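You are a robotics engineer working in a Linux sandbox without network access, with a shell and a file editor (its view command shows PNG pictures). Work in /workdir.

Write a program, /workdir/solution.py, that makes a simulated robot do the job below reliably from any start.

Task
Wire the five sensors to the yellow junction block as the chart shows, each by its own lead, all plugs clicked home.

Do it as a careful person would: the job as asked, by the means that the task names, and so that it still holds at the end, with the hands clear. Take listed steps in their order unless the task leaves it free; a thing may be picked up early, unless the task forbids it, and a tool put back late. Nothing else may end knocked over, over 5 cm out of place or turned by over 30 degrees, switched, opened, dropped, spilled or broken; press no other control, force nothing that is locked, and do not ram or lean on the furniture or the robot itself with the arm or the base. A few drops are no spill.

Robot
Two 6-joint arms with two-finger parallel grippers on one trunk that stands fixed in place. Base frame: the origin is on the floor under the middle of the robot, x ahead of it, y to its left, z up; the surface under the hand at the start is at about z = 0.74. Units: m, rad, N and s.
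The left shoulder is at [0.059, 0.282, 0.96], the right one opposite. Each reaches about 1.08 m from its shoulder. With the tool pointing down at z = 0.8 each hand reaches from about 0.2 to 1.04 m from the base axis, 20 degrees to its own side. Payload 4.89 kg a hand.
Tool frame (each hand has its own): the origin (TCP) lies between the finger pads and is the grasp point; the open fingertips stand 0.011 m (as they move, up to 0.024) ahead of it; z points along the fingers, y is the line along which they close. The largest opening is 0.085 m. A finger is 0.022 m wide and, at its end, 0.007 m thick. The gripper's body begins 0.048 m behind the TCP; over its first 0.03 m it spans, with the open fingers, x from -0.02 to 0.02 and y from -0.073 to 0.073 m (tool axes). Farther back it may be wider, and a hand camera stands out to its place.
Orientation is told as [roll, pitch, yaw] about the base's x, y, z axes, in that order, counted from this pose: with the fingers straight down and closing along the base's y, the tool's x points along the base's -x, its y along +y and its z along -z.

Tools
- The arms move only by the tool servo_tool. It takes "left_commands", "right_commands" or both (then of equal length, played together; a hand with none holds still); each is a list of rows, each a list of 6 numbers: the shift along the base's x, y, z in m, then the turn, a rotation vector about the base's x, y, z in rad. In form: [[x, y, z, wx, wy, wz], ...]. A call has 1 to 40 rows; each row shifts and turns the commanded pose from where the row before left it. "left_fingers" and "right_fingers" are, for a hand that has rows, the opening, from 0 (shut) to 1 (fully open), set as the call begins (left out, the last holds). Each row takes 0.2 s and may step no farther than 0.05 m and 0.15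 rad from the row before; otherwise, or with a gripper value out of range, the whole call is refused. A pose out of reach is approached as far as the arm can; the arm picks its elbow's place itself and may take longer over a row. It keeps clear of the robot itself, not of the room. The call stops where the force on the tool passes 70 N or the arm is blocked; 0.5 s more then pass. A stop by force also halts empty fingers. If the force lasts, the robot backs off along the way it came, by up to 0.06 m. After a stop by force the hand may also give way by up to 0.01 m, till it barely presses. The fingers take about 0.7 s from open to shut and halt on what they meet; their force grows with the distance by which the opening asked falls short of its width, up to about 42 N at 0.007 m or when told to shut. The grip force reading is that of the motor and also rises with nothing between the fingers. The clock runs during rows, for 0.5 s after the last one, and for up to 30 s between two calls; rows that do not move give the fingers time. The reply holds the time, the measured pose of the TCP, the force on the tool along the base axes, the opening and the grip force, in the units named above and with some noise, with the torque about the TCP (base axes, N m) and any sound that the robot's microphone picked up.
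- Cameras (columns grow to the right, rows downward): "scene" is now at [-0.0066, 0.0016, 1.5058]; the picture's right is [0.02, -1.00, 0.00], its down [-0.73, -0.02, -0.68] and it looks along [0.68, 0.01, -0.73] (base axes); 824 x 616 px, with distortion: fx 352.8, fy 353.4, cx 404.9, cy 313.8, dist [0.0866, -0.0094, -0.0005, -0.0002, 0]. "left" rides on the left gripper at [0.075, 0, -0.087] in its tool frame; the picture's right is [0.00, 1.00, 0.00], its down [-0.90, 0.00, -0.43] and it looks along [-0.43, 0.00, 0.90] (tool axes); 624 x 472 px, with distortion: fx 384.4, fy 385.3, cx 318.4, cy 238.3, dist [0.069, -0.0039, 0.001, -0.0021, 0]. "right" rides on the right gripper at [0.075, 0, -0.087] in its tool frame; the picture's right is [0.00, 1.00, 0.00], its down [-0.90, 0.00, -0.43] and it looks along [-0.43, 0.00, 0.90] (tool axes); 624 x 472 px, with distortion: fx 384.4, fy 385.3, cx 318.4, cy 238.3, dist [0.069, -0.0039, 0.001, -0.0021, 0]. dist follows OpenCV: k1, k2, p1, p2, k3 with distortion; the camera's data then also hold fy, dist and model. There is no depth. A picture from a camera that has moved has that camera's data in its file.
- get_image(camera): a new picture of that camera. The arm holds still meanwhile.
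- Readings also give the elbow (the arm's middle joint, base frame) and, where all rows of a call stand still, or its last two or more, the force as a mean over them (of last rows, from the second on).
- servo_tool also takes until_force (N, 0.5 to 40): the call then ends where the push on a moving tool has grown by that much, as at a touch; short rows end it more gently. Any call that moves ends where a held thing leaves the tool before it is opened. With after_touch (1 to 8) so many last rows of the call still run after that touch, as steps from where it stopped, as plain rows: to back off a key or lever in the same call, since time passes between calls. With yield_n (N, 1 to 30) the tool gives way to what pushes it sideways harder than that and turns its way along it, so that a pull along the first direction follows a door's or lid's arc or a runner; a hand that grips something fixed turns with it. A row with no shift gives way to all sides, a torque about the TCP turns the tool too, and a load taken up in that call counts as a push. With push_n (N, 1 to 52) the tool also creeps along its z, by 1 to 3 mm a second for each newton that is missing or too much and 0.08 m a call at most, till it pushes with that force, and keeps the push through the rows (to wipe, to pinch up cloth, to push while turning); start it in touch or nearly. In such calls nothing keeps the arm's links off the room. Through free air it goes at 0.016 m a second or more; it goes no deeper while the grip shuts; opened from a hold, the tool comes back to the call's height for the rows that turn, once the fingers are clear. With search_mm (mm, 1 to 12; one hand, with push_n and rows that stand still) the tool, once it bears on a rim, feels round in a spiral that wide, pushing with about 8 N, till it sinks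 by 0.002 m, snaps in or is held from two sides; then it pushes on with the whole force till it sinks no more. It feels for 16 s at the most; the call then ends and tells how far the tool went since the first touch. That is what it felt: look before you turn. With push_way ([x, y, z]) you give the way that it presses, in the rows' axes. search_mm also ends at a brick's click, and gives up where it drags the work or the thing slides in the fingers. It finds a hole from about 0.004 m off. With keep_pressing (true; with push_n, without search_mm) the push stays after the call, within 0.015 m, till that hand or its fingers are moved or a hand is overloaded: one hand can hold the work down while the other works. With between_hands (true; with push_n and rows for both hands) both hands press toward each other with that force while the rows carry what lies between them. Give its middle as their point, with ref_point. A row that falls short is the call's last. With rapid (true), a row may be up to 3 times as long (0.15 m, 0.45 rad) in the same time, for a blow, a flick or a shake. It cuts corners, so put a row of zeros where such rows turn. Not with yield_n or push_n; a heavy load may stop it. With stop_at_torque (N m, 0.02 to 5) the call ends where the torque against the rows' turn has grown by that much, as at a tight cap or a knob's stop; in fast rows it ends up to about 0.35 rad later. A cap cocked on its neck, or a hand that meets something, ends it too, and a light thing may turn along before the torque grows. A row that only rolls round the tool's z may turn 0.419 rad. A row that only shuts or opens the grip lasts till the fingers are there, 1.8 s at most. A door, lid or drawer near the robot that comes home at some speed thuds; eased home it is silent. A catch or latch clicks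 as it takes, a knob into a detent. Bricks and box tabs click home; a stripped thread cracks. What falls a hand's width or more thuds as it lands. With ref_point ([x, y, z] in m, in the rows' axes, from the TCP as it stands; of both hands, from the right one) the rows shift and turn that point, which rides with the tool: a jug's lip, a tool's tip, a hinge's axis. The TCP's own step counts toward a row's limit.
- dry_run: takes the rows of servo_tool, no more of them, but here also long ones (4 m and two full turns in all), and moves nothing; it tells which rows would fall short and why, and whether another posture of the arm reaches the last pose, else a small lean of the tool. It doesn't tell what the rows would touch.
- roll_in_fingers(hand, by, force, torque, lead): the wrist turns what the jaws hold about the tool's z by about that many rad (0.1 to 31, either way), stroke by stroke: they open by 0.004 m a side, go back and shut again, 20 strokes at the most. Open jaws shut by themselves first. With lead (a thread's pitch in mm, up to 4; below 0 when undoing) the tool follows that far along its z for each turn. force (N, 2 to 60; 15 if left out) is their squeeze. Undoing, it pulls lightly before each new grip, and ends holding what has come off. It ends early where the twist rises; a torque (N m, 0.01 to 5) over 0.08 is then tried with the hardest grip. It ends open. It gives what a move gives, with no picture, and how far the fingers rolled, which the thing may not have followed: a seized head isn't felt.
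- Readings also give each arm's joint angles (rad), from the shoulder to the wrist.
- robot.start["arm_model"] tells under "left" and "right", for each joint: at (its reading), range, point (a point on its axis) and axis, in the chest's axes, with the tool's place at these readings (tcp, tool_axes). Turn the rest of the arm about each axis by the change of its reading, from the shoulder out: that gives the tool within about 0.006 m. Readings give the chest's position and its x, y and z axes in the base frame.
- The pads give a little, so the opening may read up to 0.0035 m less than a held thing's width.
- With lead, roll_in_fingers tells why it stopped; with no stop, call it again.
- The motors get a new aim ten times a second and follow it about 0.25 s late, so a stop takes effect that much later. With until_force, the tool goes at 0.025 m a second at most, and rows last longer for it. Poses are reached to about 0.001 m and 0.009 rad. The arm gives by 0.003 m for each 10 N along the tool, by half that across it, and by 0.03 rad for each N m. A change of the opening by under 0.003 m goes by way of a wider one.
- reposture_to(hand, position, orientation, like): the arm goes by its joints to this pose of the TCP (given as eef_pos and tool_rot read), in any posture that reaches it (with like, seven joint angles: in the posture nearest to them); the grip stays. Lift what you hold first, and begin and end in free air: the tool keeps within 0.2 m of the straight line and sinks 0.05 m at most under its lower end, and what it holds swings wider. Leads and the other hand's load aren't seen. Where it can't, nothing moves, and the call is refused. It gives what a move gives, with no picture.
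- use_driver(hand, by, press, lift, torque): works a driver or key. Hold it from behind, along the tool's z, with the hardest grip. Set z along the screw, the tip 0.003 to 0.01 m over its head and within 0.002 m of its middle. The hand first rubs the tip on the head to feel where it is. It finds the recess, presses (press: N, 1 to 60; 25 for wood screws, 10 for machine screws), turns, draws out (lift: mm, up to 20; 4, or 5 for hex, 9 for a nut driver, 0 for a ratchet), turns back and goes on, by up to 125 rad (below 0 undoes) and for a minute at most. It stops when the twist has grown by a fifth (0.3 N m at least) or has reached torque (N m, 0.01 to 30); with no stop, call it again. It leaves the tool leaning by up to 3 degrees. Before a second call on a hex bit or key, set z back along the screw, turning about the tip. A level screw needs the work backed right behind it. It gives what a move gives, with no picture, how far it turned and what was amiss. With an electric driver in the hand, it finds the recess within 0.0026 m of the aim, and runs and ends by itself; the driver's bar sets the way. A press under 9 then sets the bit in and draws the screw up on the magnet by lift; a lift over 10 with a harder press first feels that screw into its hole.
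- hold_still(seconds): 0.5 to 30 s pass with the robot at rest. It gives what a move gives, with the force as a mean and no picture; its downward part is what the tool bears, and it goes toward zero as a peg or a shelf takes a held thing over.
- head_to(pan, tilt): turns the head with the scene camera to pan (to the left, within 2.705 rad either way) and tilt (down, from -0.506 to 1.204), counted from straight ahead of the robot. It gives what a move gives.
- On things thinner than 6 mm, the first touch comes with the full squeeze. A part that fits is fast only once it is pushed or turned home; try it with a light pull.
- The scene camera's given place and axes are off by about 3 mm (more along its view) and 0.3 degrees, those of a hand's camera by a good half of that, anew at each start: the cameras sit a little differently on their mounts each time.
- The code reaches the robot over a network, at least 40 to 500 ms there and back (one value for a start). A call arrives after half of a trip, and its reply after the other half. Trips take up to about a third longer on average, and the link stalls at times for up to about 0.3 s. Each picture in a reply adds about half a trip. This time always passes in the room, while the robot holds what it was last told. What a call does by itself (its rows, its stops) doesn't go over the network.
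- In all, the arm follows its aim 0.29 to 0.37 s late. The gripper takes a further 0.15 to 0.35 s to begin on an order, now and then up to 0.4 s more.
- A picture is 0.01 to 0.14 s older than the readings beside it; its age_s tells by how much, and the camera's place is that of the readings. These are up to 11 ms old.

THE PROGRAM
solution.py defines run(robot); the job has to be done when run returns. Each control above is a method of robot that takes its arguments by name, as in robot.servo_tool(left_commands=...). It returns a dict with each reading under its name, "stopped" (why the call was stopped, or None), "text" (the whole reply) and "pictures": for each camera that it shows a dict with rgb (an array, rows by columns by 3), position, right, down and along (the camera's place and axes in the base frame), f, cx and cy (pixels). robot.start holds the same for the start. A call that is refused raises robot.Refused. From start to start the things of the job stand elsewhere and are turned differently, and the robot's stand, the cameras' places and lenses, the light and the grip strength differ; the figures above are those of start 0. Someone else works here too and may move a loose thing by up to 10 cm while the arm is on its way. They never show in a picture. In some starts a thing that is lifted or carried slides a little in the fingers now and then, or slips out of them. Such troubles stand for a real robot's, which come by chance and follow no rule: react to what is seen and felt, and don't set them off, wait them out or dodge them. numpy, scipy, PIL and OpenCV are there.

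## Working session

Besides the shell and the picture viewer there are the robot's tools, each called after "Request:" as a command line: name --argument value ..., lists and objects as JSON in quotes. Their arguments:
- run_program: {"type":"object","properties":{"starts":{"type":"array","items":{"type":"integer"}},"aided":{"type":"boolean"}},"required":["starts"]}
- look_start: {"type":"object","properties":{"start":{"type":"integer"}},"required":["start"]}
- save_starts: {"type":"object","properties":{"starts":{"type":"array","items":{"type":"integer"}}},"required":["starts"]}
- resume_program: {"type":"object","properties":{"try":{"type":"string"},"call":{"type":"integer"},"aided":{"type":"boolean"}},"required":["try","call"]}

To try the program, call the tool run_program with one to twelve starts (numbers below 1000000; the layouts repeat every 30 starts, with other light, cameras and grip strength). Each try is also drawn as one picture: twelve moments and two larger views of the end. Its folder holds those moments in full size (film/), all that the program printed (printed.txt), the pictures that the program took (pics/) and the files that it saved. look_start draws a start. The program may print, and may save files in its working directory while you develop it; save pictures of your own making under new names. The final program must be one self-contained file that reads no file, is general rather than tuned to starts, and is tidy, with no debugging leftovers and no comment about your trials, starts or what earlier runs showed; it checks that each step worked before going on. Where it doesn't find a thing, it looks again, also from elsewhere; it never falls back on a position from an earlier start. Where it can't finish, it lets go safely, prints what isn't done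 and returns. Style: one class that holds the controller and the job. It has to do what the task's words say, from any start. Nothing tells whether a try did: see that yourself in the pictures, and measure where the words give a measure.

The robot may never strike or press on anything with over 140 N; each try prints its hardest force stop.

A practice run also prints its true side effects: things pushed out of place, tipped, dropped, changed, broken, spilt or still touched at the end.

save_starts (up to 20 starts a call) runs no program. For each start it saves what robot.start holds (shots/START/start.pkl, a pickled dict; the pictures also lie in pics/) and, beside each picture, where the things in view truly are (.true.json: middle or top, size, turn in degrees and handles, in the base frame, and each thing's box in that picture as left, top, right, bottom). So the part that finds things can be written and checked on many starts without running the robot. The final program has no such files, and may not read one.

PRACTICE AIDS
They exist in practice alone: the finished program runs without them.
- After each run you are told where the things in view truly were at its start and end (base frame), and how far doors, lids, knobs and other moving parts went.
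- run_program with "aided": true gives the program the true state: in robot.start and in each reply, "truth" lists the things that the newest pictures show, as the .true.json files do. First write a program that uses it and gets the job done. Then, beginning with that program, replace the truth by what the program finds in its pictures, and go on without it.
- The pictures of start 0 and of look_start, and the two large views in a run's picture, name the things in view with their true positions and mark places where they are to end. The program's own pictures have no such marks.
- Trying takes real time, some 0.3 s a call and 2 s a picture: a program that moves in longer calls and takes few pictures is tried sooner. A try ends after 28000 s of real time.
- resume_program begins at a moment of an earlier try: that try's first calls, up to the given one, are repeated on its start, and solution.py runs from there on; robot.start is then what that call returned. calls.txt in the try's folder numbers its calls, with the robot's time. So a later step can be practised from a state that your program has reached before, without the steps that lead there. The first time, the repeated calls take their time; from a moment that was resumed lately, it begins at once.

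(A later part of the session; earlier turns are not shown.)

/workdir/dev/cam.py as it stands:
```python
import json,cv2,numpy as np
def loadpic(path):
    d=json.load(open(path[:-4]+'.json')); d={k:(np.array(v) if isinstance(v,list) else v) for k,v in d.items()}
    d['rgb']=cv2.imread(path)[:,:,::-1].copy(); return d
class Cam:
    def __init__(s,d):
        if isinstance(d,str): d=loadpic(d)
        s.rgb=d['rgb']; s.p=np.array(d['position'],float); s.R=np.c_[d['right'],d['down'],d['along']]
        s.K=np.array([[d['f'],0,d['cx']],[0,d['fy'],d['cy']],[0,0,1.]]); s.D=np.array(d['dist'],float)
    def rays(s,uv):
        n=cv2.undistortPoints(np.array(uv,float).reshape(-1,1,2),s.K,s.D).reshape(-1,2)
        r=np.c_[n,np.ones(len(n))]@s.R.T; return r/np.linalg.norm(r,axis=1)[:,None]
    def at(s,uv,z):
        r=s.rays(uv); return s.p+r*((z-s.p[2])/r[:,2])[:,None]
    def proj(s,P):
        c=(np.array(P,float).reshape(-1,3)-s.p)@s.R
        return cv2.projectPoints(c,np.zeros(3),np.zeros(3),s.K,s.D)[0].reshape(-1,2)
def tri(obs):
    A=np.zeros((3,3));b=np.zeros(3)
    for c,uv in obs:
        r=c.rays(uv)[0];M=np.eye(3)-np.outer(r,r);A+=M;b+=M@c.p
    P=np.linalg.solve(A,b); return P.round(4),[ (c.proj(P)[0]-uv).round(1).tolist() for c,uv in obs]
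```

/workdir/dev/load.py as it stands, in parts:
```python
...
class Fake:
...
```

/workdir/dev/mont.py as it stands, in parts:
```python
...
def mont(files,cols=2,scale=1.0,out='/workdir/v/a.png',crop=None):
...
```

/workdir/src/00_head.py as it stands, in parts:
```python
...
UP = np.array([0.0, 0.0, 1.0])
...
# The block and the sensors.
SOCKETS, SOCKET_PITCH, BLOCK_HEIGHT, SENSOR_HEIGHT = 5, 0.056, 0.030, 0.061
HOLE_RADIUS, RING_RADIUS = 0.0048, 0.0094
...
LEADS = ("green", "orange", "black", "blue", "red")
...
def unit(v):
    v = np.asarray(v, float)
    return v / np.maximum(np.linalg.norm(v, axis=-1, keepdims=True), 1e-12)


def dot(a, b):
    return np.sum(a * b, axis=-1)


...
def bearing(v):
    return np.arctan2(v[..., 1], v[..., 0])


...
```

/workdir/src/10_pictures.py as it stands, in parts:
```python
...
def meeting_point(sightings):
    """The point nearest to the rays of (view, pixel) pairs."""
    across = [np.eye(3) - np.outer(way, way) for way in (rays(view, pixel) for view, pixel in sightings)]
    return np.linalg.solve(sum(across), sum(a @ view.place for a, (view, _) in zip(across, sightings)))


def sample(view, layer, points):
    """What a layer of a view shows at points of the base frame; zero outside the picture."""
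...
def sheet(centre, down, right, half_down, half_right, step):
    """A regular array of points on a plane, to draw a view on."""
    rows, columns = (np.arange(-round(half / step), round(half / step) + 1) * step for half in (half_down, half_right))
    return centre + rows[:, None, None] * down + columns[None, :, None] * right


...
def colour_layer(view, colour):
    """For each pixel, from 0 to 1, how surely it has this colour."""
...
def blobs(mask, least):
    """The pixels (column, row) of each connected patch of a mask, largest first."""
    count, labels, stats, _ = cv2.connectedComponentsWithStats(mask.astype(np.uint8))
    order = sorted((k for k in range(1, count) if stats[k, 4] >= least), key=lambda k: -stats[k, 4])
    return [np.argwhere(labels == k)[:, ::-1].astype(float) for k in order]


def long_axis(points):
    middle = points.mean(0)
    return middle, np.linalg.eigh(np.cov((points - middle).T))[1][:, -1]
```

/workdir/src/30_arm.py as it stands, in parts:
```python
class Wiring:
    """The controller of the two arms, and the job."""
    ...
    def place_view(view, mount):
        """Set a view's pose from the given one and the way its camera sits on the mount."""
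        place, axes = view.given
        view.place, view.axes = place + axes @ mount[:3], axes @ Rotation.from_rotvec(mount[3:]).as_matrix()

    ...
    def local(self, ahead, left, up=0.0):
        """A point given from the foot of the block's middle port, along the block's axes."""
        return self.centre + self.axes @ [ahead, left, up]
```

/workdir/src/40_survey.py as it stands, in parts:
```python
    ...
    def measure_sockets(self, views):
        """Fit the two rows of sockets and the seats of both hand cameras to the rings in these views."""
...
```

```bash
cd /workdir; cat src/30_arm.py src/40_survey.py; cat dev/load.py dev/t_survey.py dev/mont.py
```

```text
class Wiring:
    """The controller of the two arms, and the job."""

    def __init__(self, robot):
        self.robot = robot
        self.reading = robot.start
        self.arms = {hand: self.arm_geometry(hand) for hand in HANDS}
        self.aim = {hand: self.pose(hand) for hand in HANDS}
        self.opening = {hand: FULL_OPENING for hand in HANDS}
        self.mount = {hand: np.zeros(6) for hand in HANDS}
        self.table = 0.74
        self.centre = np.array([0.66, 0.0, self.table])
        self.axes = np.eye(3)
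        self.solids = []
        self.sockets = {}
        self.plugged = {}

    # ---------------------------------------------------------------- the arms' geometry

    def arm_geometry(self, hand):
        model = self.reading["arm_model"][hand]
        point, axis = np.array(model["point"]), np.array(model["axis"])
        tcp, pointing, side = np.array(model["tcp"]), np.array(model["tool_axes"])[2], axis[1]
        wrist = tcp + pointing * dot(point[5] - tcp, pointing)

        def in_plane(v):
            return np.linalg.norm(v - side * dot(v, side))

        return Record(base=point[0] + self.reading["chest position"], offset=dot(wrist - point[0], side),
                      upper=in_plane(point[3] - point[1]), fore=in_plane(point[4] - point[3]),
                      link=in_plane(wrist - point[4]), tool=np.linalg.norm(tcp - wrist), range=np.array(model["range"]))

    def posture(self, hand, place, axes):
        """The arm's angles and links at tool poses, and how far (m) each pose is within reach."""
        arm, z = self.arms[hand], axes[..., 2]
        wrist = place - arm.tool * z
        span = wrist - arm.base
        heading = bearing(span) - np.arcsin(np.clip(arm.offset / np.hypot(span[..., 0], span[..., 1]), -1, 1))
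        out, side = level(heading), level(heading + np.pi / 2)
        link = unit(np.cross(z, side))
        hinge = wrist - arm.link * link
        ahead, high = dot(hinge - arm.base, out), (hinge - arm.base)[..., 2]
        stretch = np.hypot(ahead, high)
        bend = np.arccos(np.clip((stretch ** 2 - arm.upper ** 2 - arm.fore ** 2) / (2 * arm.upper * arm.fore), -1, 1))
        lean = np.arctan2(ahead, high) - np.arctan2(arm.fore * np.sin(bend), arm.upper + arm.fore * np.cos(bend))
        elbow = arm.base + arm.upper * (np.sin(lean)[..., None] * out + np.cos(lean)[..., None] * UP)
        rise, swing = np.arctan2(link[..., 2], dot(link, out)), np.arcsin(np.clip(dot(z, side), -1, 1))
        twist = np.arctan2(-dot(axes[..., 0], np.cross(z, link)), -dot(axes[..., 0], link))
        spare = np.minimum.reduce([arm.range[6, 1] - np.abs(twist), arm.range[3, 1] - bend - 0.2, 1.35 - np.abs(swing),
                                   lean - arm.range[1, 0] - 0.6, 1.9 - np.abs(rise), 1.7 - np.abs(heading)])
        inward = arm.offset * side
        balls = [((wrist + hinge) / 2, 0.042), (hinge + 0.2 * inward, 0.048), (hinge - 0.5 * inward, 0.045)]
        balls += [(hinge - inward + share * (elbow - hinge), 0.048) for share in (0, 0.15, 0.3, 0.5, 0.75)]
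        return Record(angles=np.stack([heading, rise, swing, twist], -1),
                      reach=np.minimum(arm.upper + arm.fore - stretch, 0.15 * spare),
                      centres=np.stack([c for c, _ in balls], -2), radii=np.array([r for _, r in balls]))

    @staticmethod
    def axes_at(angles):
        heading, rise, swing, twist = (angles[..., k, None] for k in range(4))
        side = level(heading[..., 0] + np.pi / 2)
        link = np.cos(rise) * level(heading[..., 0]) + np.sin(rise) * UP
        z = np.cos(swing) * np.cross(side, link) + np.sin(swing) * side
        return axes_from(z, -np.cos(twist) * link - np.sin(twist) * np.cross(z, link))

    def body(self, hand, place, axes, opening):
        """Balls that cover hand and forearm at tool poses: centres, radii, and the reach to spare."""
        balls, arm = hand_balls(opening), self.posture(hand, place, axes)
        centres = place[..., None, :] + np.einsum("...ij,kj->...ki", axes, balls[:, :3])
        return np.concatenate([centres, arm.centres], -2), np.r_[balls[:, 3], arm.radii], arm.reach

    def room(self, hand, place, axes, opening=None, without=None):
        """For tool poses: the reach to spare and the gap to the nearest thing (fingertips may touch the table)."""
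        centres, radii, reach = self.body(hand, place, axes, self.opening[hand] if opening is None else opening)
        gaps = centres[..., 2] - self.table
        gaps[..., :12] += 0.02
        gaps = np.minimum(gaps, 0.8 - np.abs(centres[..., 1] - self.centre[1]))
        gaps = np.minimum(gaps, distance_to_box(centres, box([0, 0, 0.6], [0.15, 0.5, 0.36])))
        for solid in self.solids + [self.standing_plug(key) for key in self.plugged if key != without]:
            gaps = np.minimum(gaps, distance_to_box(centres, solid))
        other = HANDS[hand == "left"]
        others, other_radii, _ = self.body(other, *self.aim[other], self.opening[other])
        for centre, radius in zip(others[12::3], other_radii[12::3]):
            gaps = np.minimum(gaps, np.linalg.norm(centres - centre, axis=-1) - radius - 0.04)
        return reach, (gaps - radii).min(-1)

    def standing_plug(self, key):
        top = SHOULDER - SLEEVE_END
        return box(self.sockets[key] + UP * top / 2, [0.006, 0.006, top / 2], self.axes)

    # ---------------------------------------------------------------- moving

    def pose(self, hand):
        turn = Rotation.from_euler("xyz", self.reading[hand + "_tool_rot"]).as_matrix()
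        return np.array(self.reading[hand + "_eef_pos"], float), turn @ HAND_DOWN

    def force(self, hand):
        return np.array(self.reading[hand + "_wrist_force"], float)

    def heard(self, sound):
        return any(line.startswith("heard") and sound in line for line in self.reading["text"].splitlines())

    def send(self, hand, rows, **options):
        """Play rows; tell whether they ran to their end."""
        for first in range(0, len(rows), 40):
            part = np.array(rows[first:first + 40], float)
            options.update({hand + "_commands": part.tolist(), hand + "_fingers": self.opening[hand] / FULL_OPENING})
            try:
                self.reading = self.robot.servo_tool(**options)
            except self.robot.Refused as refusal:
                raise Trouble(f"a move was refused ({refusal})") from None
            place, axes = self.aim[hand]
            for row in part:
                place, axes = place + row[:3], Rotation.from_rotvec(row[3:]).as_matrix() @ axes
            cut_short = self.reading["stopped"] or "short by" in self.reading["text"] or "push_n" in options
            self.aim[hand] = self.pose(hand) if cut_short else (place, axes)
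            if self.reading["stopped"]:
                return False
        return True

    def follow(self, hand, poses, step=0.03, rest=0, **options):
        """Go through poses on straight lines, then rest for some rows."""
        rows, (place, axes) = [], self.aim[hand]
        for next_place, next_axes in poses:
            shift, turn = next_place - place, turn_between(axes, next_axes)
            count = max(1, int(np.ceil(max(np.linalg.norm(shift) / step, np.linalg.norm(turn) / 0.14) - 1e-6)))
            rows += [np.r_[shift, turn] / count] * count
            place, axes = next_place, next_axes
        return self.send(hand, rows + [np.zeros(6)] * rest, **options)

    def shift(self, hand, by, **options):
        place, axes = self.aim[hand]
        return self.follow(hand, [(place + by, axes)], **options)

    def set_fingers(self, hand, opening, rows=5):
        self.opening[hand] = opening
        self.send(hand, [np.zeros(6)] * rows)

    def path(self, hand, start, goal, lift=0.0, step=0.03):
        """Poses from start to goal, on a line or an arch, with the wrist turning within its range."""
        first, last = (self.posture(hand, *pose).angles for pose in (start, goal))
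        top = max(start[0][2], goal[0][2]) + lift
        corners = [start[0], goal[0]]
        if lift:
            corners[1:1] = [np.r_[start[0][:2], top], np.r_[goal[0][:2], top]]
        poses = []
        for k, (here, there) in enumerate(zip(corners, corners[1:])):
            turning = not lift or k == 1
            turn = np.linalg.norm(turn_between(start[1], goal[1])) + 0.3 * np.abs(last - first).max() if turning else 0
            count = int(max(np.linalg.norm(there - here) / step, turn / 0.14)) + 1
            for share in np.arange(1, count + 1) / count:
                axes = self.axes_at(first + share * (last - first)) if turning else (start, None, goal)[k][1]
                poses.append((here + share * (there - here), axes))
        return poses

    def safe_path(self, hand, start, goal, step=0.03, without=None):
        """The lowest path that stays in reach and clear of things."""
        best, best_merit = None, 0.0
        ends = self.room(hand, *(np.array(part) for part in zip(start, goal)), without=without)
        middle = np.r_[(start[0][:2] + goal[0][:2]) / 2 - 0.12 * unit(goal[0] - self.arms[hand].base)[:2],
                       max(start[0][2], goal[0][2], self.table + 0.24)]
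        angles = (self.posture(hand, *start).angles + self.posture(hand, *goal).angles) / 2
        detour = (middle, self.axes_at(angles))
        options = [self.path(hand, start, goal, lift, step) for lift in (0.0, 0.01, 0.05, 0.1, 0.16)]
        options.append(self.path(hand, start, detour, 0.01, step) + self.path(hand, detour, goal, 0.01, step))
        for poses in options:
            places, axes = (np.array(part) for part in zip(*poses))
            reach, gap = self.room(hand, places, axes, without=without)
            from_ends = [np.linalg.norm(places - end[0], axis=1) for end in (start, goal)]
            wanted = np.minimum.reduce([np.full(len(poses), 0.05)] + [0.8 * e + 0.3 * d for e, d in zip(ends[1], from_ends)])
            merit = min((gap - wanted).min() + 0.05, 0.05 + 5 * (reach.min() - min(0.004, ends[0].min() - 0.001)))
            if merit >= 0.05:
                return poses
            if merit > best_merit and gap.min() > min(0.004, ends[1].min() - 0.001) and reach.min() > -0.003:
                best, best_merit = poses, merit
        return best

    def travel(self, hand, place, axes, step=0.035, rest=1):
        poses = self.safe_path(hand, self.aim[hand], (place, axes), step)
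        if poses is None:
            raise Trouble(f"no clear way for the {hand} hand")
        if not self.follow(hand, poses, step=step, rest=rest):
            raise Trouble(f"the {hand} hand was stopped: {self.reading['stopped']}")

    def park(self, hand):
        place = np.array([0.42, 0.5 * np.sign(self.arms[hand].base[1]), self.table + 0.36])
        if np.linalg.norm(self.aim[hand][0] - place) > 0.02:
            self.travel(hand, place, HAND_DOWN, step=0.045, rest=0)

    def make_way_for(self, hand):
        self.park(HANDS[hand == "left"])

    # ---------------------------------------------------------------- looking

    def view_of(self, camera, picture):
        lens = np.array([[picture["f"], 0, picture["cx"]], [0, picture.get("fy", picture["f"]), picture["cy"]], [0, 0, 1.0]])
        axes = Rotation.from_matrix(np.c_[picture["right"], picture["down"], picture["along"]]).as_matrix()
        view = Record(camera=camera, lens=lens, dist=np.array(picture.get("dist", np.zeros(5)), float), layers={},
                      given=(np.array(picture["position"], float), axes), rgb=picture["rgb"])
        view.image, view.white = balanced(picture["rgb"])
        self.place_view(view, self.mount.get(camera, np.zeros(6)))
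        hidden = np.zeros(view.image.shape[:2], np.uint8)
        for hand in HANDS:
            centres, radii, _ = self.body(hand, *self.pose(hand), self.reading[hand + "_width"])
            depths = (centres - view.place) @ view.axes[:, 2]
            sizes = picture["f"] * (radii + 0.003) / np.maximum(depths, 1e-3)
            for pixel, size, depth in zip(project(view, centres), sizes, depths):
                if depth > 0.055:
                    cv2.circle(hidden, (int(pixel[0]), int(pixel[1])), int(size) + 2, 1, -1)
        view.clear = (1 - hidden).astype(np.float32)
        return view

    @staticmethod
    def place_view(view, mount):
        """Set a view's pose from the given one and the way its camera sits on the mount."""
        place, axes = view.given
        view.place, view.axes = place + axes @ mount[:3], axes @ Rotation.from_rotvec(mount[3:]).as_matrix()

    def picture(self, camera):
        reply = self.robot.get_image(camera=camera)
        if "left_eef_pos" in reply:
            self.reading = reply
        return self.view_of(camera, reply["pictures"][camera])

    def viewpoint(self, hand, target, distance, along=-UP, downward=None, raised=0.12):
        """The best pose to see a target from about this way, with the picture's down toward a bearing."""
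        tilt, toward, roll = grid(np.radians(np.arange(0, 81, 8)), np.radians(np.arange(0, 360, 20)), np.radians(np.arange(0, 360, 15)))
        ways = np.sin(tilt)[:, None] * level(toward) - np.cos(tilt)[:, None] * UP
        off = np.arccos(np.clip(ways @ unit(along), -1, 1))
        ways, roll, off = (a[off < 0.8] for a in (ways, roll, off))
        down = axes_from(ways, level(roll))[..., 0]
        sight = ways * np.cos(raised) + down * np.sin(raised)
        axes = axes_from(sight, np.cross(down, ways)) @ CAMERA_AXES.T
        places = target - distance * ways - axes @ CAMERA_PLACE
        cost = off + (0.5 * np.abs(wrapped(roll - downward)) if downward is not None else 0)
        cost = cost + 0.1 * np.abs(self.posture(hand, places, axes).angles - self.posture(hand, *self.aim[hand]).angles).sum(-1)
        order = np.argsort(cost)[:1500]
        reach, gap = self.room(hand, places[order], axes[order])
        lowest = (places[order] + axes[order] @ PAD_CORNER)[:, 2] - self.table
        good = order[(reach > 0.015) & (gap > 0.04) & (lowest > 0.03)]
        return (cost[good[0]], places[good[0]], axes[good[0]]) if len(good) else None

    def look_at(self, target, distance, hand=None, **wishes):
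        """Take a picture of a spot with the given hand, or else with the one on its side."""
        if hand is None:
            hand = HANDS[target[1] < 0]
        self.make_way_for(hand)
        if self.opening[hand] > 0:
            self.opening[hand] = FULL_OPENING
        for farther in (0.0, 0.06, 0.12):
            found = self.viewpoint(hand, target, distance + farther, **wishes)
            if found:
                self.travel(hand, *found[1:], step=0.045, rest=2)
                return self.picture(hand)
        raise Trouble("a spot is out of sight")

    def local(self, ahead, left, up=0.0):
        """A point given from the foot of the block's middle port, along the block's axes."""
        return self.centre + self.axes @ [ahead, left, up]

    # ---------------------------------------------------------------- the block, the sensors and the chart

    def find_block(self):
        """Find the yellow block roughly, with the head camera."""
        for pan in (None, 0.0, 0.45, -0.45):
            if pan is not None:
                self.reading = self.robot.head_to(pan=pan, tilt=0.83)
            view = self.picture("scene")
            for pixels in blobs(colour_layer(view, "yellow") > 0.5, 150):
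                points = at_height(view, pixels, self.table + 0.7 * BLOCK_HEIGHT)
                middle, way = long_axis(points)
                if 0.24 < np.ptp(points @ way) < 0.36 and np.linalg.norm(middle[:2]) < 1.1:
                    self.axes = axes_from(UP, np.cross(way * np.sign(way[1]), UP))
                    self.centre = np.r_[middle[:2], self.table] + 0.008 * self.axes[:, 0]
                    self.solids = [box(self.local(0.08, 0, 0.03), [0.13, 0.2, 0.04], self.axes)]
                    return view
        raise Trouble("the yellow block is not to be seen")

    def measure_sockets(self, views):
        """Fit the two rows of sockets and the seats of both hand cameras to the rings in these views."""
        rows = []
        for guess, reach in ((self.local(0, 0, BLOCK_HEIGHT), 0.05), (self.local(0.15, 0, SENSOR_HEIGHT), 0.08)):
            score, middle, turn = find_row(views, guess, self.axes, reach)
            if score < 0.45:
                raise Trouble("the sockets are not to be seen")
            rows.append(np.r_[middle, turn])
        first = np.r_[rows[0], rows[1], np.zeros(12)]
        spread = np.r_[[1, 1, 0.004, 1] * 2, ([0.0015] * 3 + [0.004] * 3) * 2]

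        def unpack(values):
            self.mount = dict(zip(HANDS, values[8:].reshape(2, 6)))
            for view in views:
                self.place_view(view, self.mount[view.camera])
            return np.concatenate([row_of_sockets(row[:3], row[3]) for row in values[:8].reshape(2, 4)])

        def misfit(values):
            sockets = unpack(values)
            errors = [(project(view, sockets[k]) - pixel) / 0.25 for view, k, pixel in seen]
            return np.r_[np.ravel(errors), (values - first) / spread, (values[6] - values[2] - SENSOR_HEIGHT + BLOCK_HEIGHT) / 0.001]

        values = first
        for reach in (0.006, 0.003):
            seen = [(view, k, ring_pixel(view, socket, reach)) for k, socket in enumerate(unpack(values)) for view in views]
            seen = [sighting for sighting in seen if sighting[2] is not None]
            if len(seen) < 5 * len(views):
                raise Trouble("too few sockets are to be seen")
            values = least_squares(misfit, values, x_scale=1e-3, loss="soft_l1").x
        error = np.median(np.abs(misfit(values)[:2 * len(seen)]))
        log("sockets", values[:8].round(4), (values[8:] * 1000).round(1), len(seen), error)
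        if error > 3:
            raise Trouble("the views of the sockets do not agree")
        self.sockets = dict(zip(itertools.product(("port", "sensor"), range(SOCKETS)), unpack(values)))
        self.table = values[2] - BLOCK_HEIGHT
        self.centre, self.axes = np.r_[values[:2], self.table], axes_from(UP, level(values[3]))
        foot, axes = np.r_[values[4:6], self.table], axes_from(UP, level(values[7]))
        self.solids = [box(self.local(-0.006, 0, BLOCK_HEIGHT / 2), [0.026, 0.147, BLOCK_HEIGHT / 2], self.axes),
                       box(foot + UP * SENSOR_HEIGHT / 2, [0.018, 0.138, SENSOR_HEIGHT / 2], axes),
                       box(foot + axes @ [0.036, 0, 0.015], [0.018, 0.152, 0.015], axes)]

import glob,pickle,json,sys,time,numpy as np
def log(*a): print(*a)
src=''.join(open(f).read() for f in sorted(glob.glob('/workdir/src/*.py')))
exec(compile(src,'sol','exec'),globals())
class Fake:
    def __init__(s,n): s.start=pickle.load(open(f'/workdir/shots/{n}/start.pkl','rb'))
from mont import mont
from cam import loadpic
np.set_printoptions(suppress=True,linewidth=200)
    def find_block(self):
        view=self.picture('scene')
        px=blobs(colour_layer(view,'yellow')>0.5,100)[0]
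        mid,way=long_axis(at_height(view,px,self.table+0.02))
        way=way*np.sign(way[1]); way[2]=0
        self.axes=axes_from(UP,np.cross(way,UP)); self.centre=np.r_[mid[:2],self.table]+0.008*self.axes[:,0]
        self.solids=[box(self.local(0.06,0,0.03),[0.11,0.17,0.04],self.axes),box(self.local(0.4,0,0.15),[0.12,0.35,0.15],self.axes)]
        return view
def run(robot):
    import pickle
    w=Wiring(robot)
    for h in HANDS:
        ps=w.posture(h,*w.pose(h)); print(w.arms[h],ps.angles,ps.reach,robot.start[h+'_joint angles'], np.abs(w.axes_at(ps.angles)-w.pose(h)[1]).max())
    for h in HANDS: w.park(h)
    V=[w.find_block()]
    print(w.centre,w.axes[0])
    for h in HANDS:
        s=1 if h=='left' else -1
        V.append(w.look_at(w.local(0.07,0,0.04),0.27,h,along=[0.7,0,-1],downward=0))
        V.append(w.look_at(w.local(0.38,0,0.12),0.46,h,along=[1,-0.2*s,-0.7],downward=0))
        V.append(w.look_at(w.local(0.07,0,0.04),0.27,h,downward=s*1.57,raised=0.0))
        V.append(w.look_at(w.local(0.07,0,0.04),0.27,h,downward=-s*1.4,raised=0.0))
        V.append(w.look_at(w.local(0.06,s*0.29,0.0),0.42,h,downward=-s*1.57))
        print(h,w.pose(h)[0]-w.aim[h][0])
    pickle.dump((V,w.centre,w.axes,robot.start.get('truth')),open('views.pkl','wb'))
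import sys,cv2,numpy as np,glob,os
def mont(files,cols=2,scale=1.0,out='/workdir/v/a.png',crop=None):
    ims=[]
    for f in files:
        im=cv2.imread(f) if isinstance(f,str) else f
        if crop: im=im[crop[1]:crop[3],crop[0]:crop[2]]
        im=cv2.resize(im,None,fx=scale,fy=scale,interpolation=cv2.INTER_AREA if scale<1 else cv2.INTER_CUBIC)
        if isinstance(f,str): cv2.putText(im,os.path.basename(f)[:-4],(4,14),0,0.5,(0,255,255),1)
        ims.append(im)
    h=max(i.shape[0] for i in ims); w=max(i.shape[1] for i in ims)
    rows=-(-len(ims)//cols)
    M=np.zeros((h*rows,w*cols,3),np.uint8)
    for k,i in enumerate(ims): M[k//cols*h:k//cols*h+i.shape[0],k%cols*w:k%cols*w+i.shape[1]]=i
    cv2.imwrite(out,M)
if __name__=='__main__':
    mont(sys.argv[3:],int(sys.argv[1]),float(sys.argv[2]))
```

```bash
cd /workdir; ls runs/009_start5 runs/009_start5/pics; python dev/mont.py 3 0.7 $(ls runs/009_start5/pics/*.png | tail -n 11); cat shots/5/pics/*scene*.true.json | head -c 3500
```

```text
runs/009_start5:
calls.txt
film
film.png
pics
printed.txt
solution.py
views.pkl

runs/009_start5/pics:
000_left.json
000_left.png
000_right.json
000_right.png
000_scene.json
000_scene.png
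003_scene.json
003_scene.png
005_left.json
005_left.png
008_left.json
008_left.png
011_left.json
011_left.png
014_left.json
014_left.png
016_left.json
016_left.png
020_right.json
020_right.png
023_right.json
023_right.png
026_right.json
026_right.png
029_right.json
029_right.png
031_right.json
031_right.png
{"time_s": 0.0, "things": [{"name": "green lead", "centre": [0.672, 0.23, 0.743], "corners": [[0.637, 0.306, 0.742], [0.671, 0.127, 0.747], [0.717, 0.137, 0.747], [0.676, 0.312, 0.742]], "top_z": 0.747, "box": [250, 325, 325, 356]}, {"name": "green plug", "centre": [0.676, 0.102, 0.747], "size": [0.015, 0.015, 0.055], "yaw": -168.0, "tilt": 90, "foot_top_z": [0.74, 0.755], "box": [325, 331, 345, 339]}, {"name": "green plug", "centre": [0.723, 0.112, 0.747], "size": [0.015, 0.015, 0.055], "yaw": 13.0, "tilt": 90, "foot_top_z": [0.74, 0.755], "box": [321, 318, 342, 326]}, {"name": "orange lead", "centre": [0.916, -0.437, 0.743], "corners": [[0.874, -0.342, 0.747], [0.917, -0.522, 0.742], [0.947, -0.52, 0.742], [0.921, -0.333, 0.747]], "top_z": 0.747, "box": [472, 258, 530, 277]}, {"name": "orange plug", "centre": [0.87, -0.317, 0.747], "size": [0.015, 0.015, 0.055], "yaw": 11.0, "tilt": 90, "foot_top_z": [0.74, 0.755], "box": [462, 275, 479, 281]}, {"name": "orange plug", "centre": [0.917, -0.308, 0.747], "size": [0.015, 0.015, 0.055], "yaw": 11.0, "tilt": 90, "foot_top_z": [0.74, 0.755], "box": [455, 265, 473, 272]}, {"name": "black lead", "centre": [0.906, 0.249, 0.743], "corners": [[0.868, 0.153, 0.747], [0.915, 0.146, 0.747], [0.94, 0.324, 0.742], [0.901, 0.332, 0.742]], "top_z": 0.747, "box": [259, 277, 321, 291]}, {"name": "black plug", "centre": [0.864, 0.128, 0.747], "size": [0.015, 0.015, 0.055], "yaw": 171.0, "tilt": 90, "foot_top_z": [0.74, 0.755], "box": [318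, 286, 336, 292]}, {"name": "black plug", "centre": [0.912, 0.121, 0.747], "size": [0.015, 0.015, 0.055], "yaw": -8.0, "tilt": 90, "foot_top_z": [0.74, 0.755], "box": [321, 276, 339, 282]}, {"name": "blue lead", "centre": [0.679, -0.466, 0.743], "corners": [[0.617, -0.523, 0.742], [0.647, -0.545, 0.742], [0.757, -0.398, 0.747], [0.718, -0.37, 0.747]], "top_z": 0.747, "box": [501, 300, 572, 335]}, {"name": "blue plug", "centre": [0.732, -0.349, 0.747], "size": [0.015, 0.015, 0.055], "yaw": -35.0, "tilt": 90, "foot_top_z": [0.74, 0.755], "box": [483, 303, 502, 312]}, {"name": "blue plug", "centre": [0.772, -0.377, 0.747], "size": [0.015, 0.015, 0.055], "yaw": 145.0, "tilt": 90, "foot_top_z": [0.74, 0.755], "box": [488, 293, 507, 302]}, {"name": "red lead", "centre": [0.793, 0.234, 0.743], "corners": [[0.767, 0.134, 0.747], [0.815, 0.133, 0.747], [0.817, 0.312, 0.742], [0.777, 0.316, 0.742]], "top_z": 0.747, "box": [256, 300, 325, 318]}, {"name": "red plug", "centre": [0.766, 0.108, 0.747], "size": [0.015, 0.015, 0.055], "yaw": 179.0, "tilt": 90, "foot_top_z": [0.74, 0.755], "box": [323, 308, 343, 315]}, {"name": "red plug", "centre": [0.814, 0.107, 0.747], "size": [0.015, 0.015, 0.055], "yaw": -1.0, "tilt": 90, "foot_top_z": [0.74, 0.755], "box": [325, 297, 343, 303]}]}
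```

View /workdir/v/a.png

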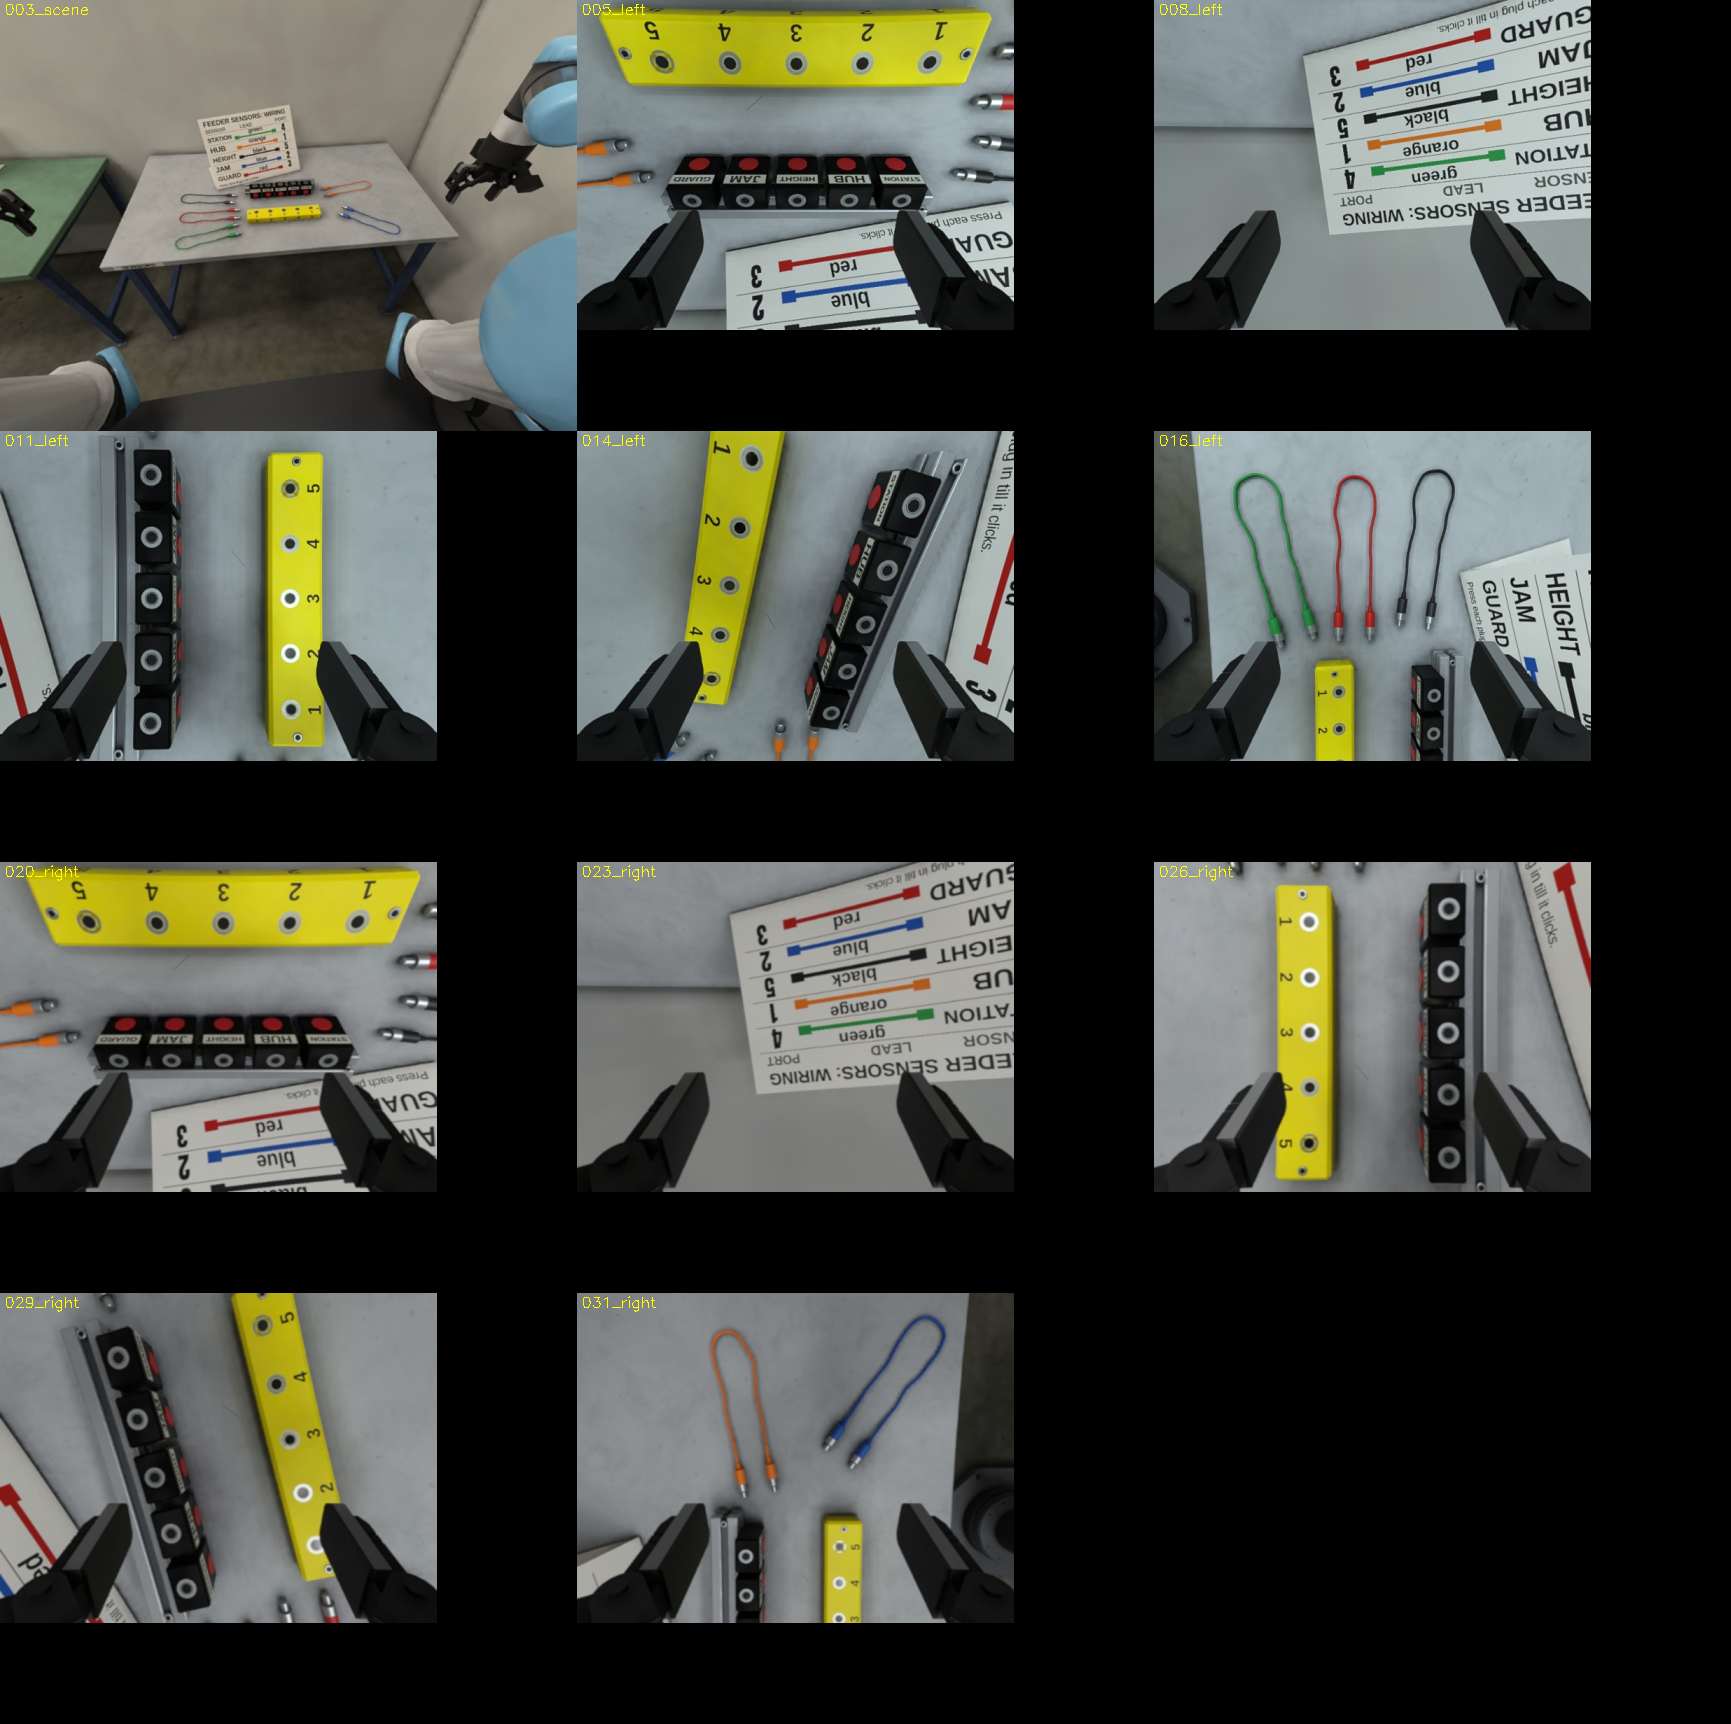

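```bash
cd /workdir; cat dev/t1.py; cat dev/cam.py | head -40; sed -i 's/5, 0.056, 0.030, 0.061/5, 0.056, 0.032, 0.062/' src/00_head.py
cat > src/17_chart.py <<'EOF'


def chart_bars(view):
    """The two ends (pixels) of the chart's bar of each bright colour, or None."""
    bright = [colour for colour in LEADS if colour != "black"]
    options = []
    for colour in bright:
        bars = []
        for pixels in blobs(colour_layer(view, colour) > 0.4, 40)[:8]:
            middle, way = long_axis(pixels)
            along, across = (pixels - middle) @ way, (pixels - middle) @ [-way[1], way[0]]
            if 6 < np.ptp(along) / (np.ptp(across) + 1) < 16:
                ends = middle + np.outer([along.min() - 0.5, along.max() + 0.5], way)
                bars.append(ends[np.argsort(-bearing(rays(view, ends)))])
        options.append(bars)
    best, least = None, 0.35
    for bars in itertools.product(*options):
        bars = np.array(bars)
        spans = bars[:, 1] - bars[:, 0]
        length = np.linalg.norm(spans.mean(0))
        unlike = np.abs(spans - spans.mean(0)).max() / length + max(np.ptp(bars.mean(1), axis=0).max() / length - 1.3, 0)
        if unlike < least:
            best, least = dict(zip(bright, bars)), unlike
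    return best
EOF
cat > dev/t2.py <<'EOF'
from load import *
ims=[]
for n in (5,13,18,24):
    V,c,a,_=pickle.load(open(f'/workdir/runs/009_start{n}/views.pkl','rb'))
    w=Wiring(Fake(n)); w.centre,w.axes=c,a
    w.measure_sockets([V[i] for i in (1,3,4,6,8,9)])
    for v in V[1:]: w.place_view(v,w.mount[v.camera]); v.layers={}
    B=[chart_bars(V[i]) for i in (0,2,7)]
    print(n,[b is not None for b in B], w.table)
    if B[1] and B[2]:
        E=np.array([[meeting_point([(V[2],B[1][c][k]),(V[7],B[2][c][k])]) for k in (0,1)] for c in B[1]])
        print(np.linalg.norm(E[:,1]-E[:,0],axis=1),np.linalg.norm(np.diff(E.mean(1),axis=0),axis=1),E.mean((0,1)))
        right=unit((E[:,1]-E[:,0]).mean(0)*[1,1,0]); down=E[3].mean(0)-E[0].mean(0); down=unit(down-right*dot(down,right))
        print(right,down)
        P=sheet(E.mean((0,1)),down,right,0.2,0.25,0.001)
        ims.append((np.clip(sample(V[2],V[2].image,P),0,1.3)*190).astype(np.uint8)[...,::-1])
    s=np.mean([w.sockets['sensor',k] for k in range(5)],0)
    P=sheet(s-0.0175*w.axes[:,0]-UP*0.02,-UP,-w.axes[:,1],0.025,0.15,0.0006)
    im=[(np.clip(sample(V[i],V[i].image,P),0,1.3)*190).astype(np.uint8)[...,::-1] for i in (1,6)]
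    P=sheet(w.local(-0.02,0,0.032),-w.axes[:,0],-w.axes[:,1],0.02,0.15,0.0006)
    im+=[(np.clip(sample(V[i],V[i].image,P),0,1.3)*190).astype(np.uint8)[...,::-1] for i in (1,6,3)]
    ims.append(np.vstack(im))
mont(ims,4,1)
EOF
cd dev; python t2.py
```

```text
from load import *
for s in (5,18,13,24):
    V,c,a,_=pickle.load(open(f'../runs/009_start{s}/views.pkl','rb'))
    w=Wiring(Fake(s)); w.centre,w.axes=c,a
    t=time.time(); w.measure_sockets([V[k] for k in (1,3,4,6,8,9)]); print(time.time()-t)
v=V[3]
im=sample(v,v.image,sheet(w.local(0.08,0,0.03),w.axes[:,0],w.axes[:,1],0.125,0.17,0.0005))
v=V[1]
im2=sample(v,v.image,sheet(w.sockets['sensor',2]+[-0.017,0,-0.03],-UP,-w.axes[:,1],0.04,0.17,0.0005))
for i in (im,im2):
    for x in range(0,681,40): i[:8,x]=(1,0,0); 
    for x in range(10,i.shape[0],40): i[x,:8]=(1,0,0); 
cv2.imwrite('../v/a.png',np.clip(np.vstack([im,im2])*140,0,255).astype(np.uint8)[:,:,::-1])
import json,cv2,numpy as np
def loadpic(path):
    d=json.load(open(path[:-4]+'.json')); d={k:(np.array(v) if isinstance(v,list) else v) for k,v in d.items()}
    d['rgb']=cv2.imread(path)[:,:,::-1].copy(); return d
class Cam:
    def __init__(s,d):
        if isinstance(d,str): d=loadpic(d)
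        s.rgb=d['rgb']; s.p=np.array(d['position'],float); s.R=np.c_[d['right'],d['down'],d['along']]
        s.K=np.array([[d['f'],0,d['cx']],[0,d['fy'],d['cy']],[0,0,1.]]); s.D=np.array(d['dist'],float)
    def rays(s,uv):
        n=cv2.undistortPoints(np.array(uv,float).reshape(-1,1,2),s.K,s.D).reshape(-1,2)
        r=np.c_[n,np.ones(len(n))]@s.R.T; return r/np.linalg.norm(r,axis=1)[:,None]
    def at(s,uv,z):
        r=s.rays(uv); return s.p+r*((z-s.p[2])/r[:,2])[:,None]
    def proj(s,P):
        c=(np.array(P,float).reshape(-1,3)-s.p)@s.R
        return cv2.projectPoints(c,np.zeros(3),np.zeros(3),s.K,s.D)[0].reshape(-1,2)
def tri(obs):
    A=np.zeros((3,3));b=np.zeros(3)
    for c,uv in obs:
        r=c.rays(uv)[0];M=np.eye(3)-np.outer(r,r);A+=M;b+=M@c.p
    P=np.linalg.solve(A,b); return P.round(4),[ (c.proj(P)[0]-uv).round(1).tolist() for c,uv in obs]
sockets [ 0.7658 -0.0996  0.7727 -0.0028  0.8999 -0.0999  0.803  -0.0019] [ 1.1 -0.7  0.3  5.3 -0.8 -1.6 -1.1 -0.9 -0.5 -1.3 -0.3 -0.4] 52 1.1177609512357094
5 [False, True, True] 0.7406676874857038
[0.17425346 0.17753402 0.17311477 0.17899694] [0.03832117 0.07242732 0.04456287] [ 1.04132639 -0.02982204  0.88306352]
[ 0.17710669 -0.98419166  0.        ] [-0.42653949 -0.07675639 -0.90120615]
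sockets [ 0.7657  0.0502  0.7724 -0.0027  0.8998  0.0497  0.802  -0.0024] [-1.2  1.5 -2.3  1.1 -0.2  1.3  2.1  1.   1.1  0.6 -3.6  6.6] 52 0.9514224336652433
13 [False, True, True] 0.7404078482429648
[0.18532098 0.18870016 0.18591514 0.19008194] [0.03997027 0.07929547 0.04305219] [1.0529507  0.00784082 0.86127223]
[-0.09063721 -0.99588398  0.        ] [-0.4666773   0.04247315 -0.88340722]
sockets [ 0.5665 -0.0497  0.7724  0.0016  0.7003 -0.0495  0.8024  0.0018] [-0.7  0.1  2.7  1.5  2.1 -1.2 -0.7 -0.8 -2.2  1.1 -0.8  1.9] 51 1.075617816069439
18 [False, True, True] 0.7404208315412191
[0.23546665 0.29155102 0.30119998 1.11261762] [0.0761377  0.15290744 0.51490534] [ 0.8125828  -0.03776871  0.91410452]
[ 0.9582686  -0.28586936 -0.        ] [-0.23119072 -0.7749792   0.58818202]
sockets [0.6159 0.0999 0.7729 0.0008 0.7499 0.1    0.803  0.0015] [-1.1  0.9  2.3 -0.6 -0.5  0.  -2.2 -0.6 -1.5 -4.4  1.  -2.5] 51 0.8458166204628697
24 [False, True, True] 0.7409213358493854
[0.20454069 0.20392714 0.20659794 0.20292814] [0.04308453 0.08722698 0.04008145] [0.92290834 0.09189657 0.84344038]
[ 0.22478776 -0.97440775 -0.        ] [-0.53515209 -0.12345514 -0.83568599]
```

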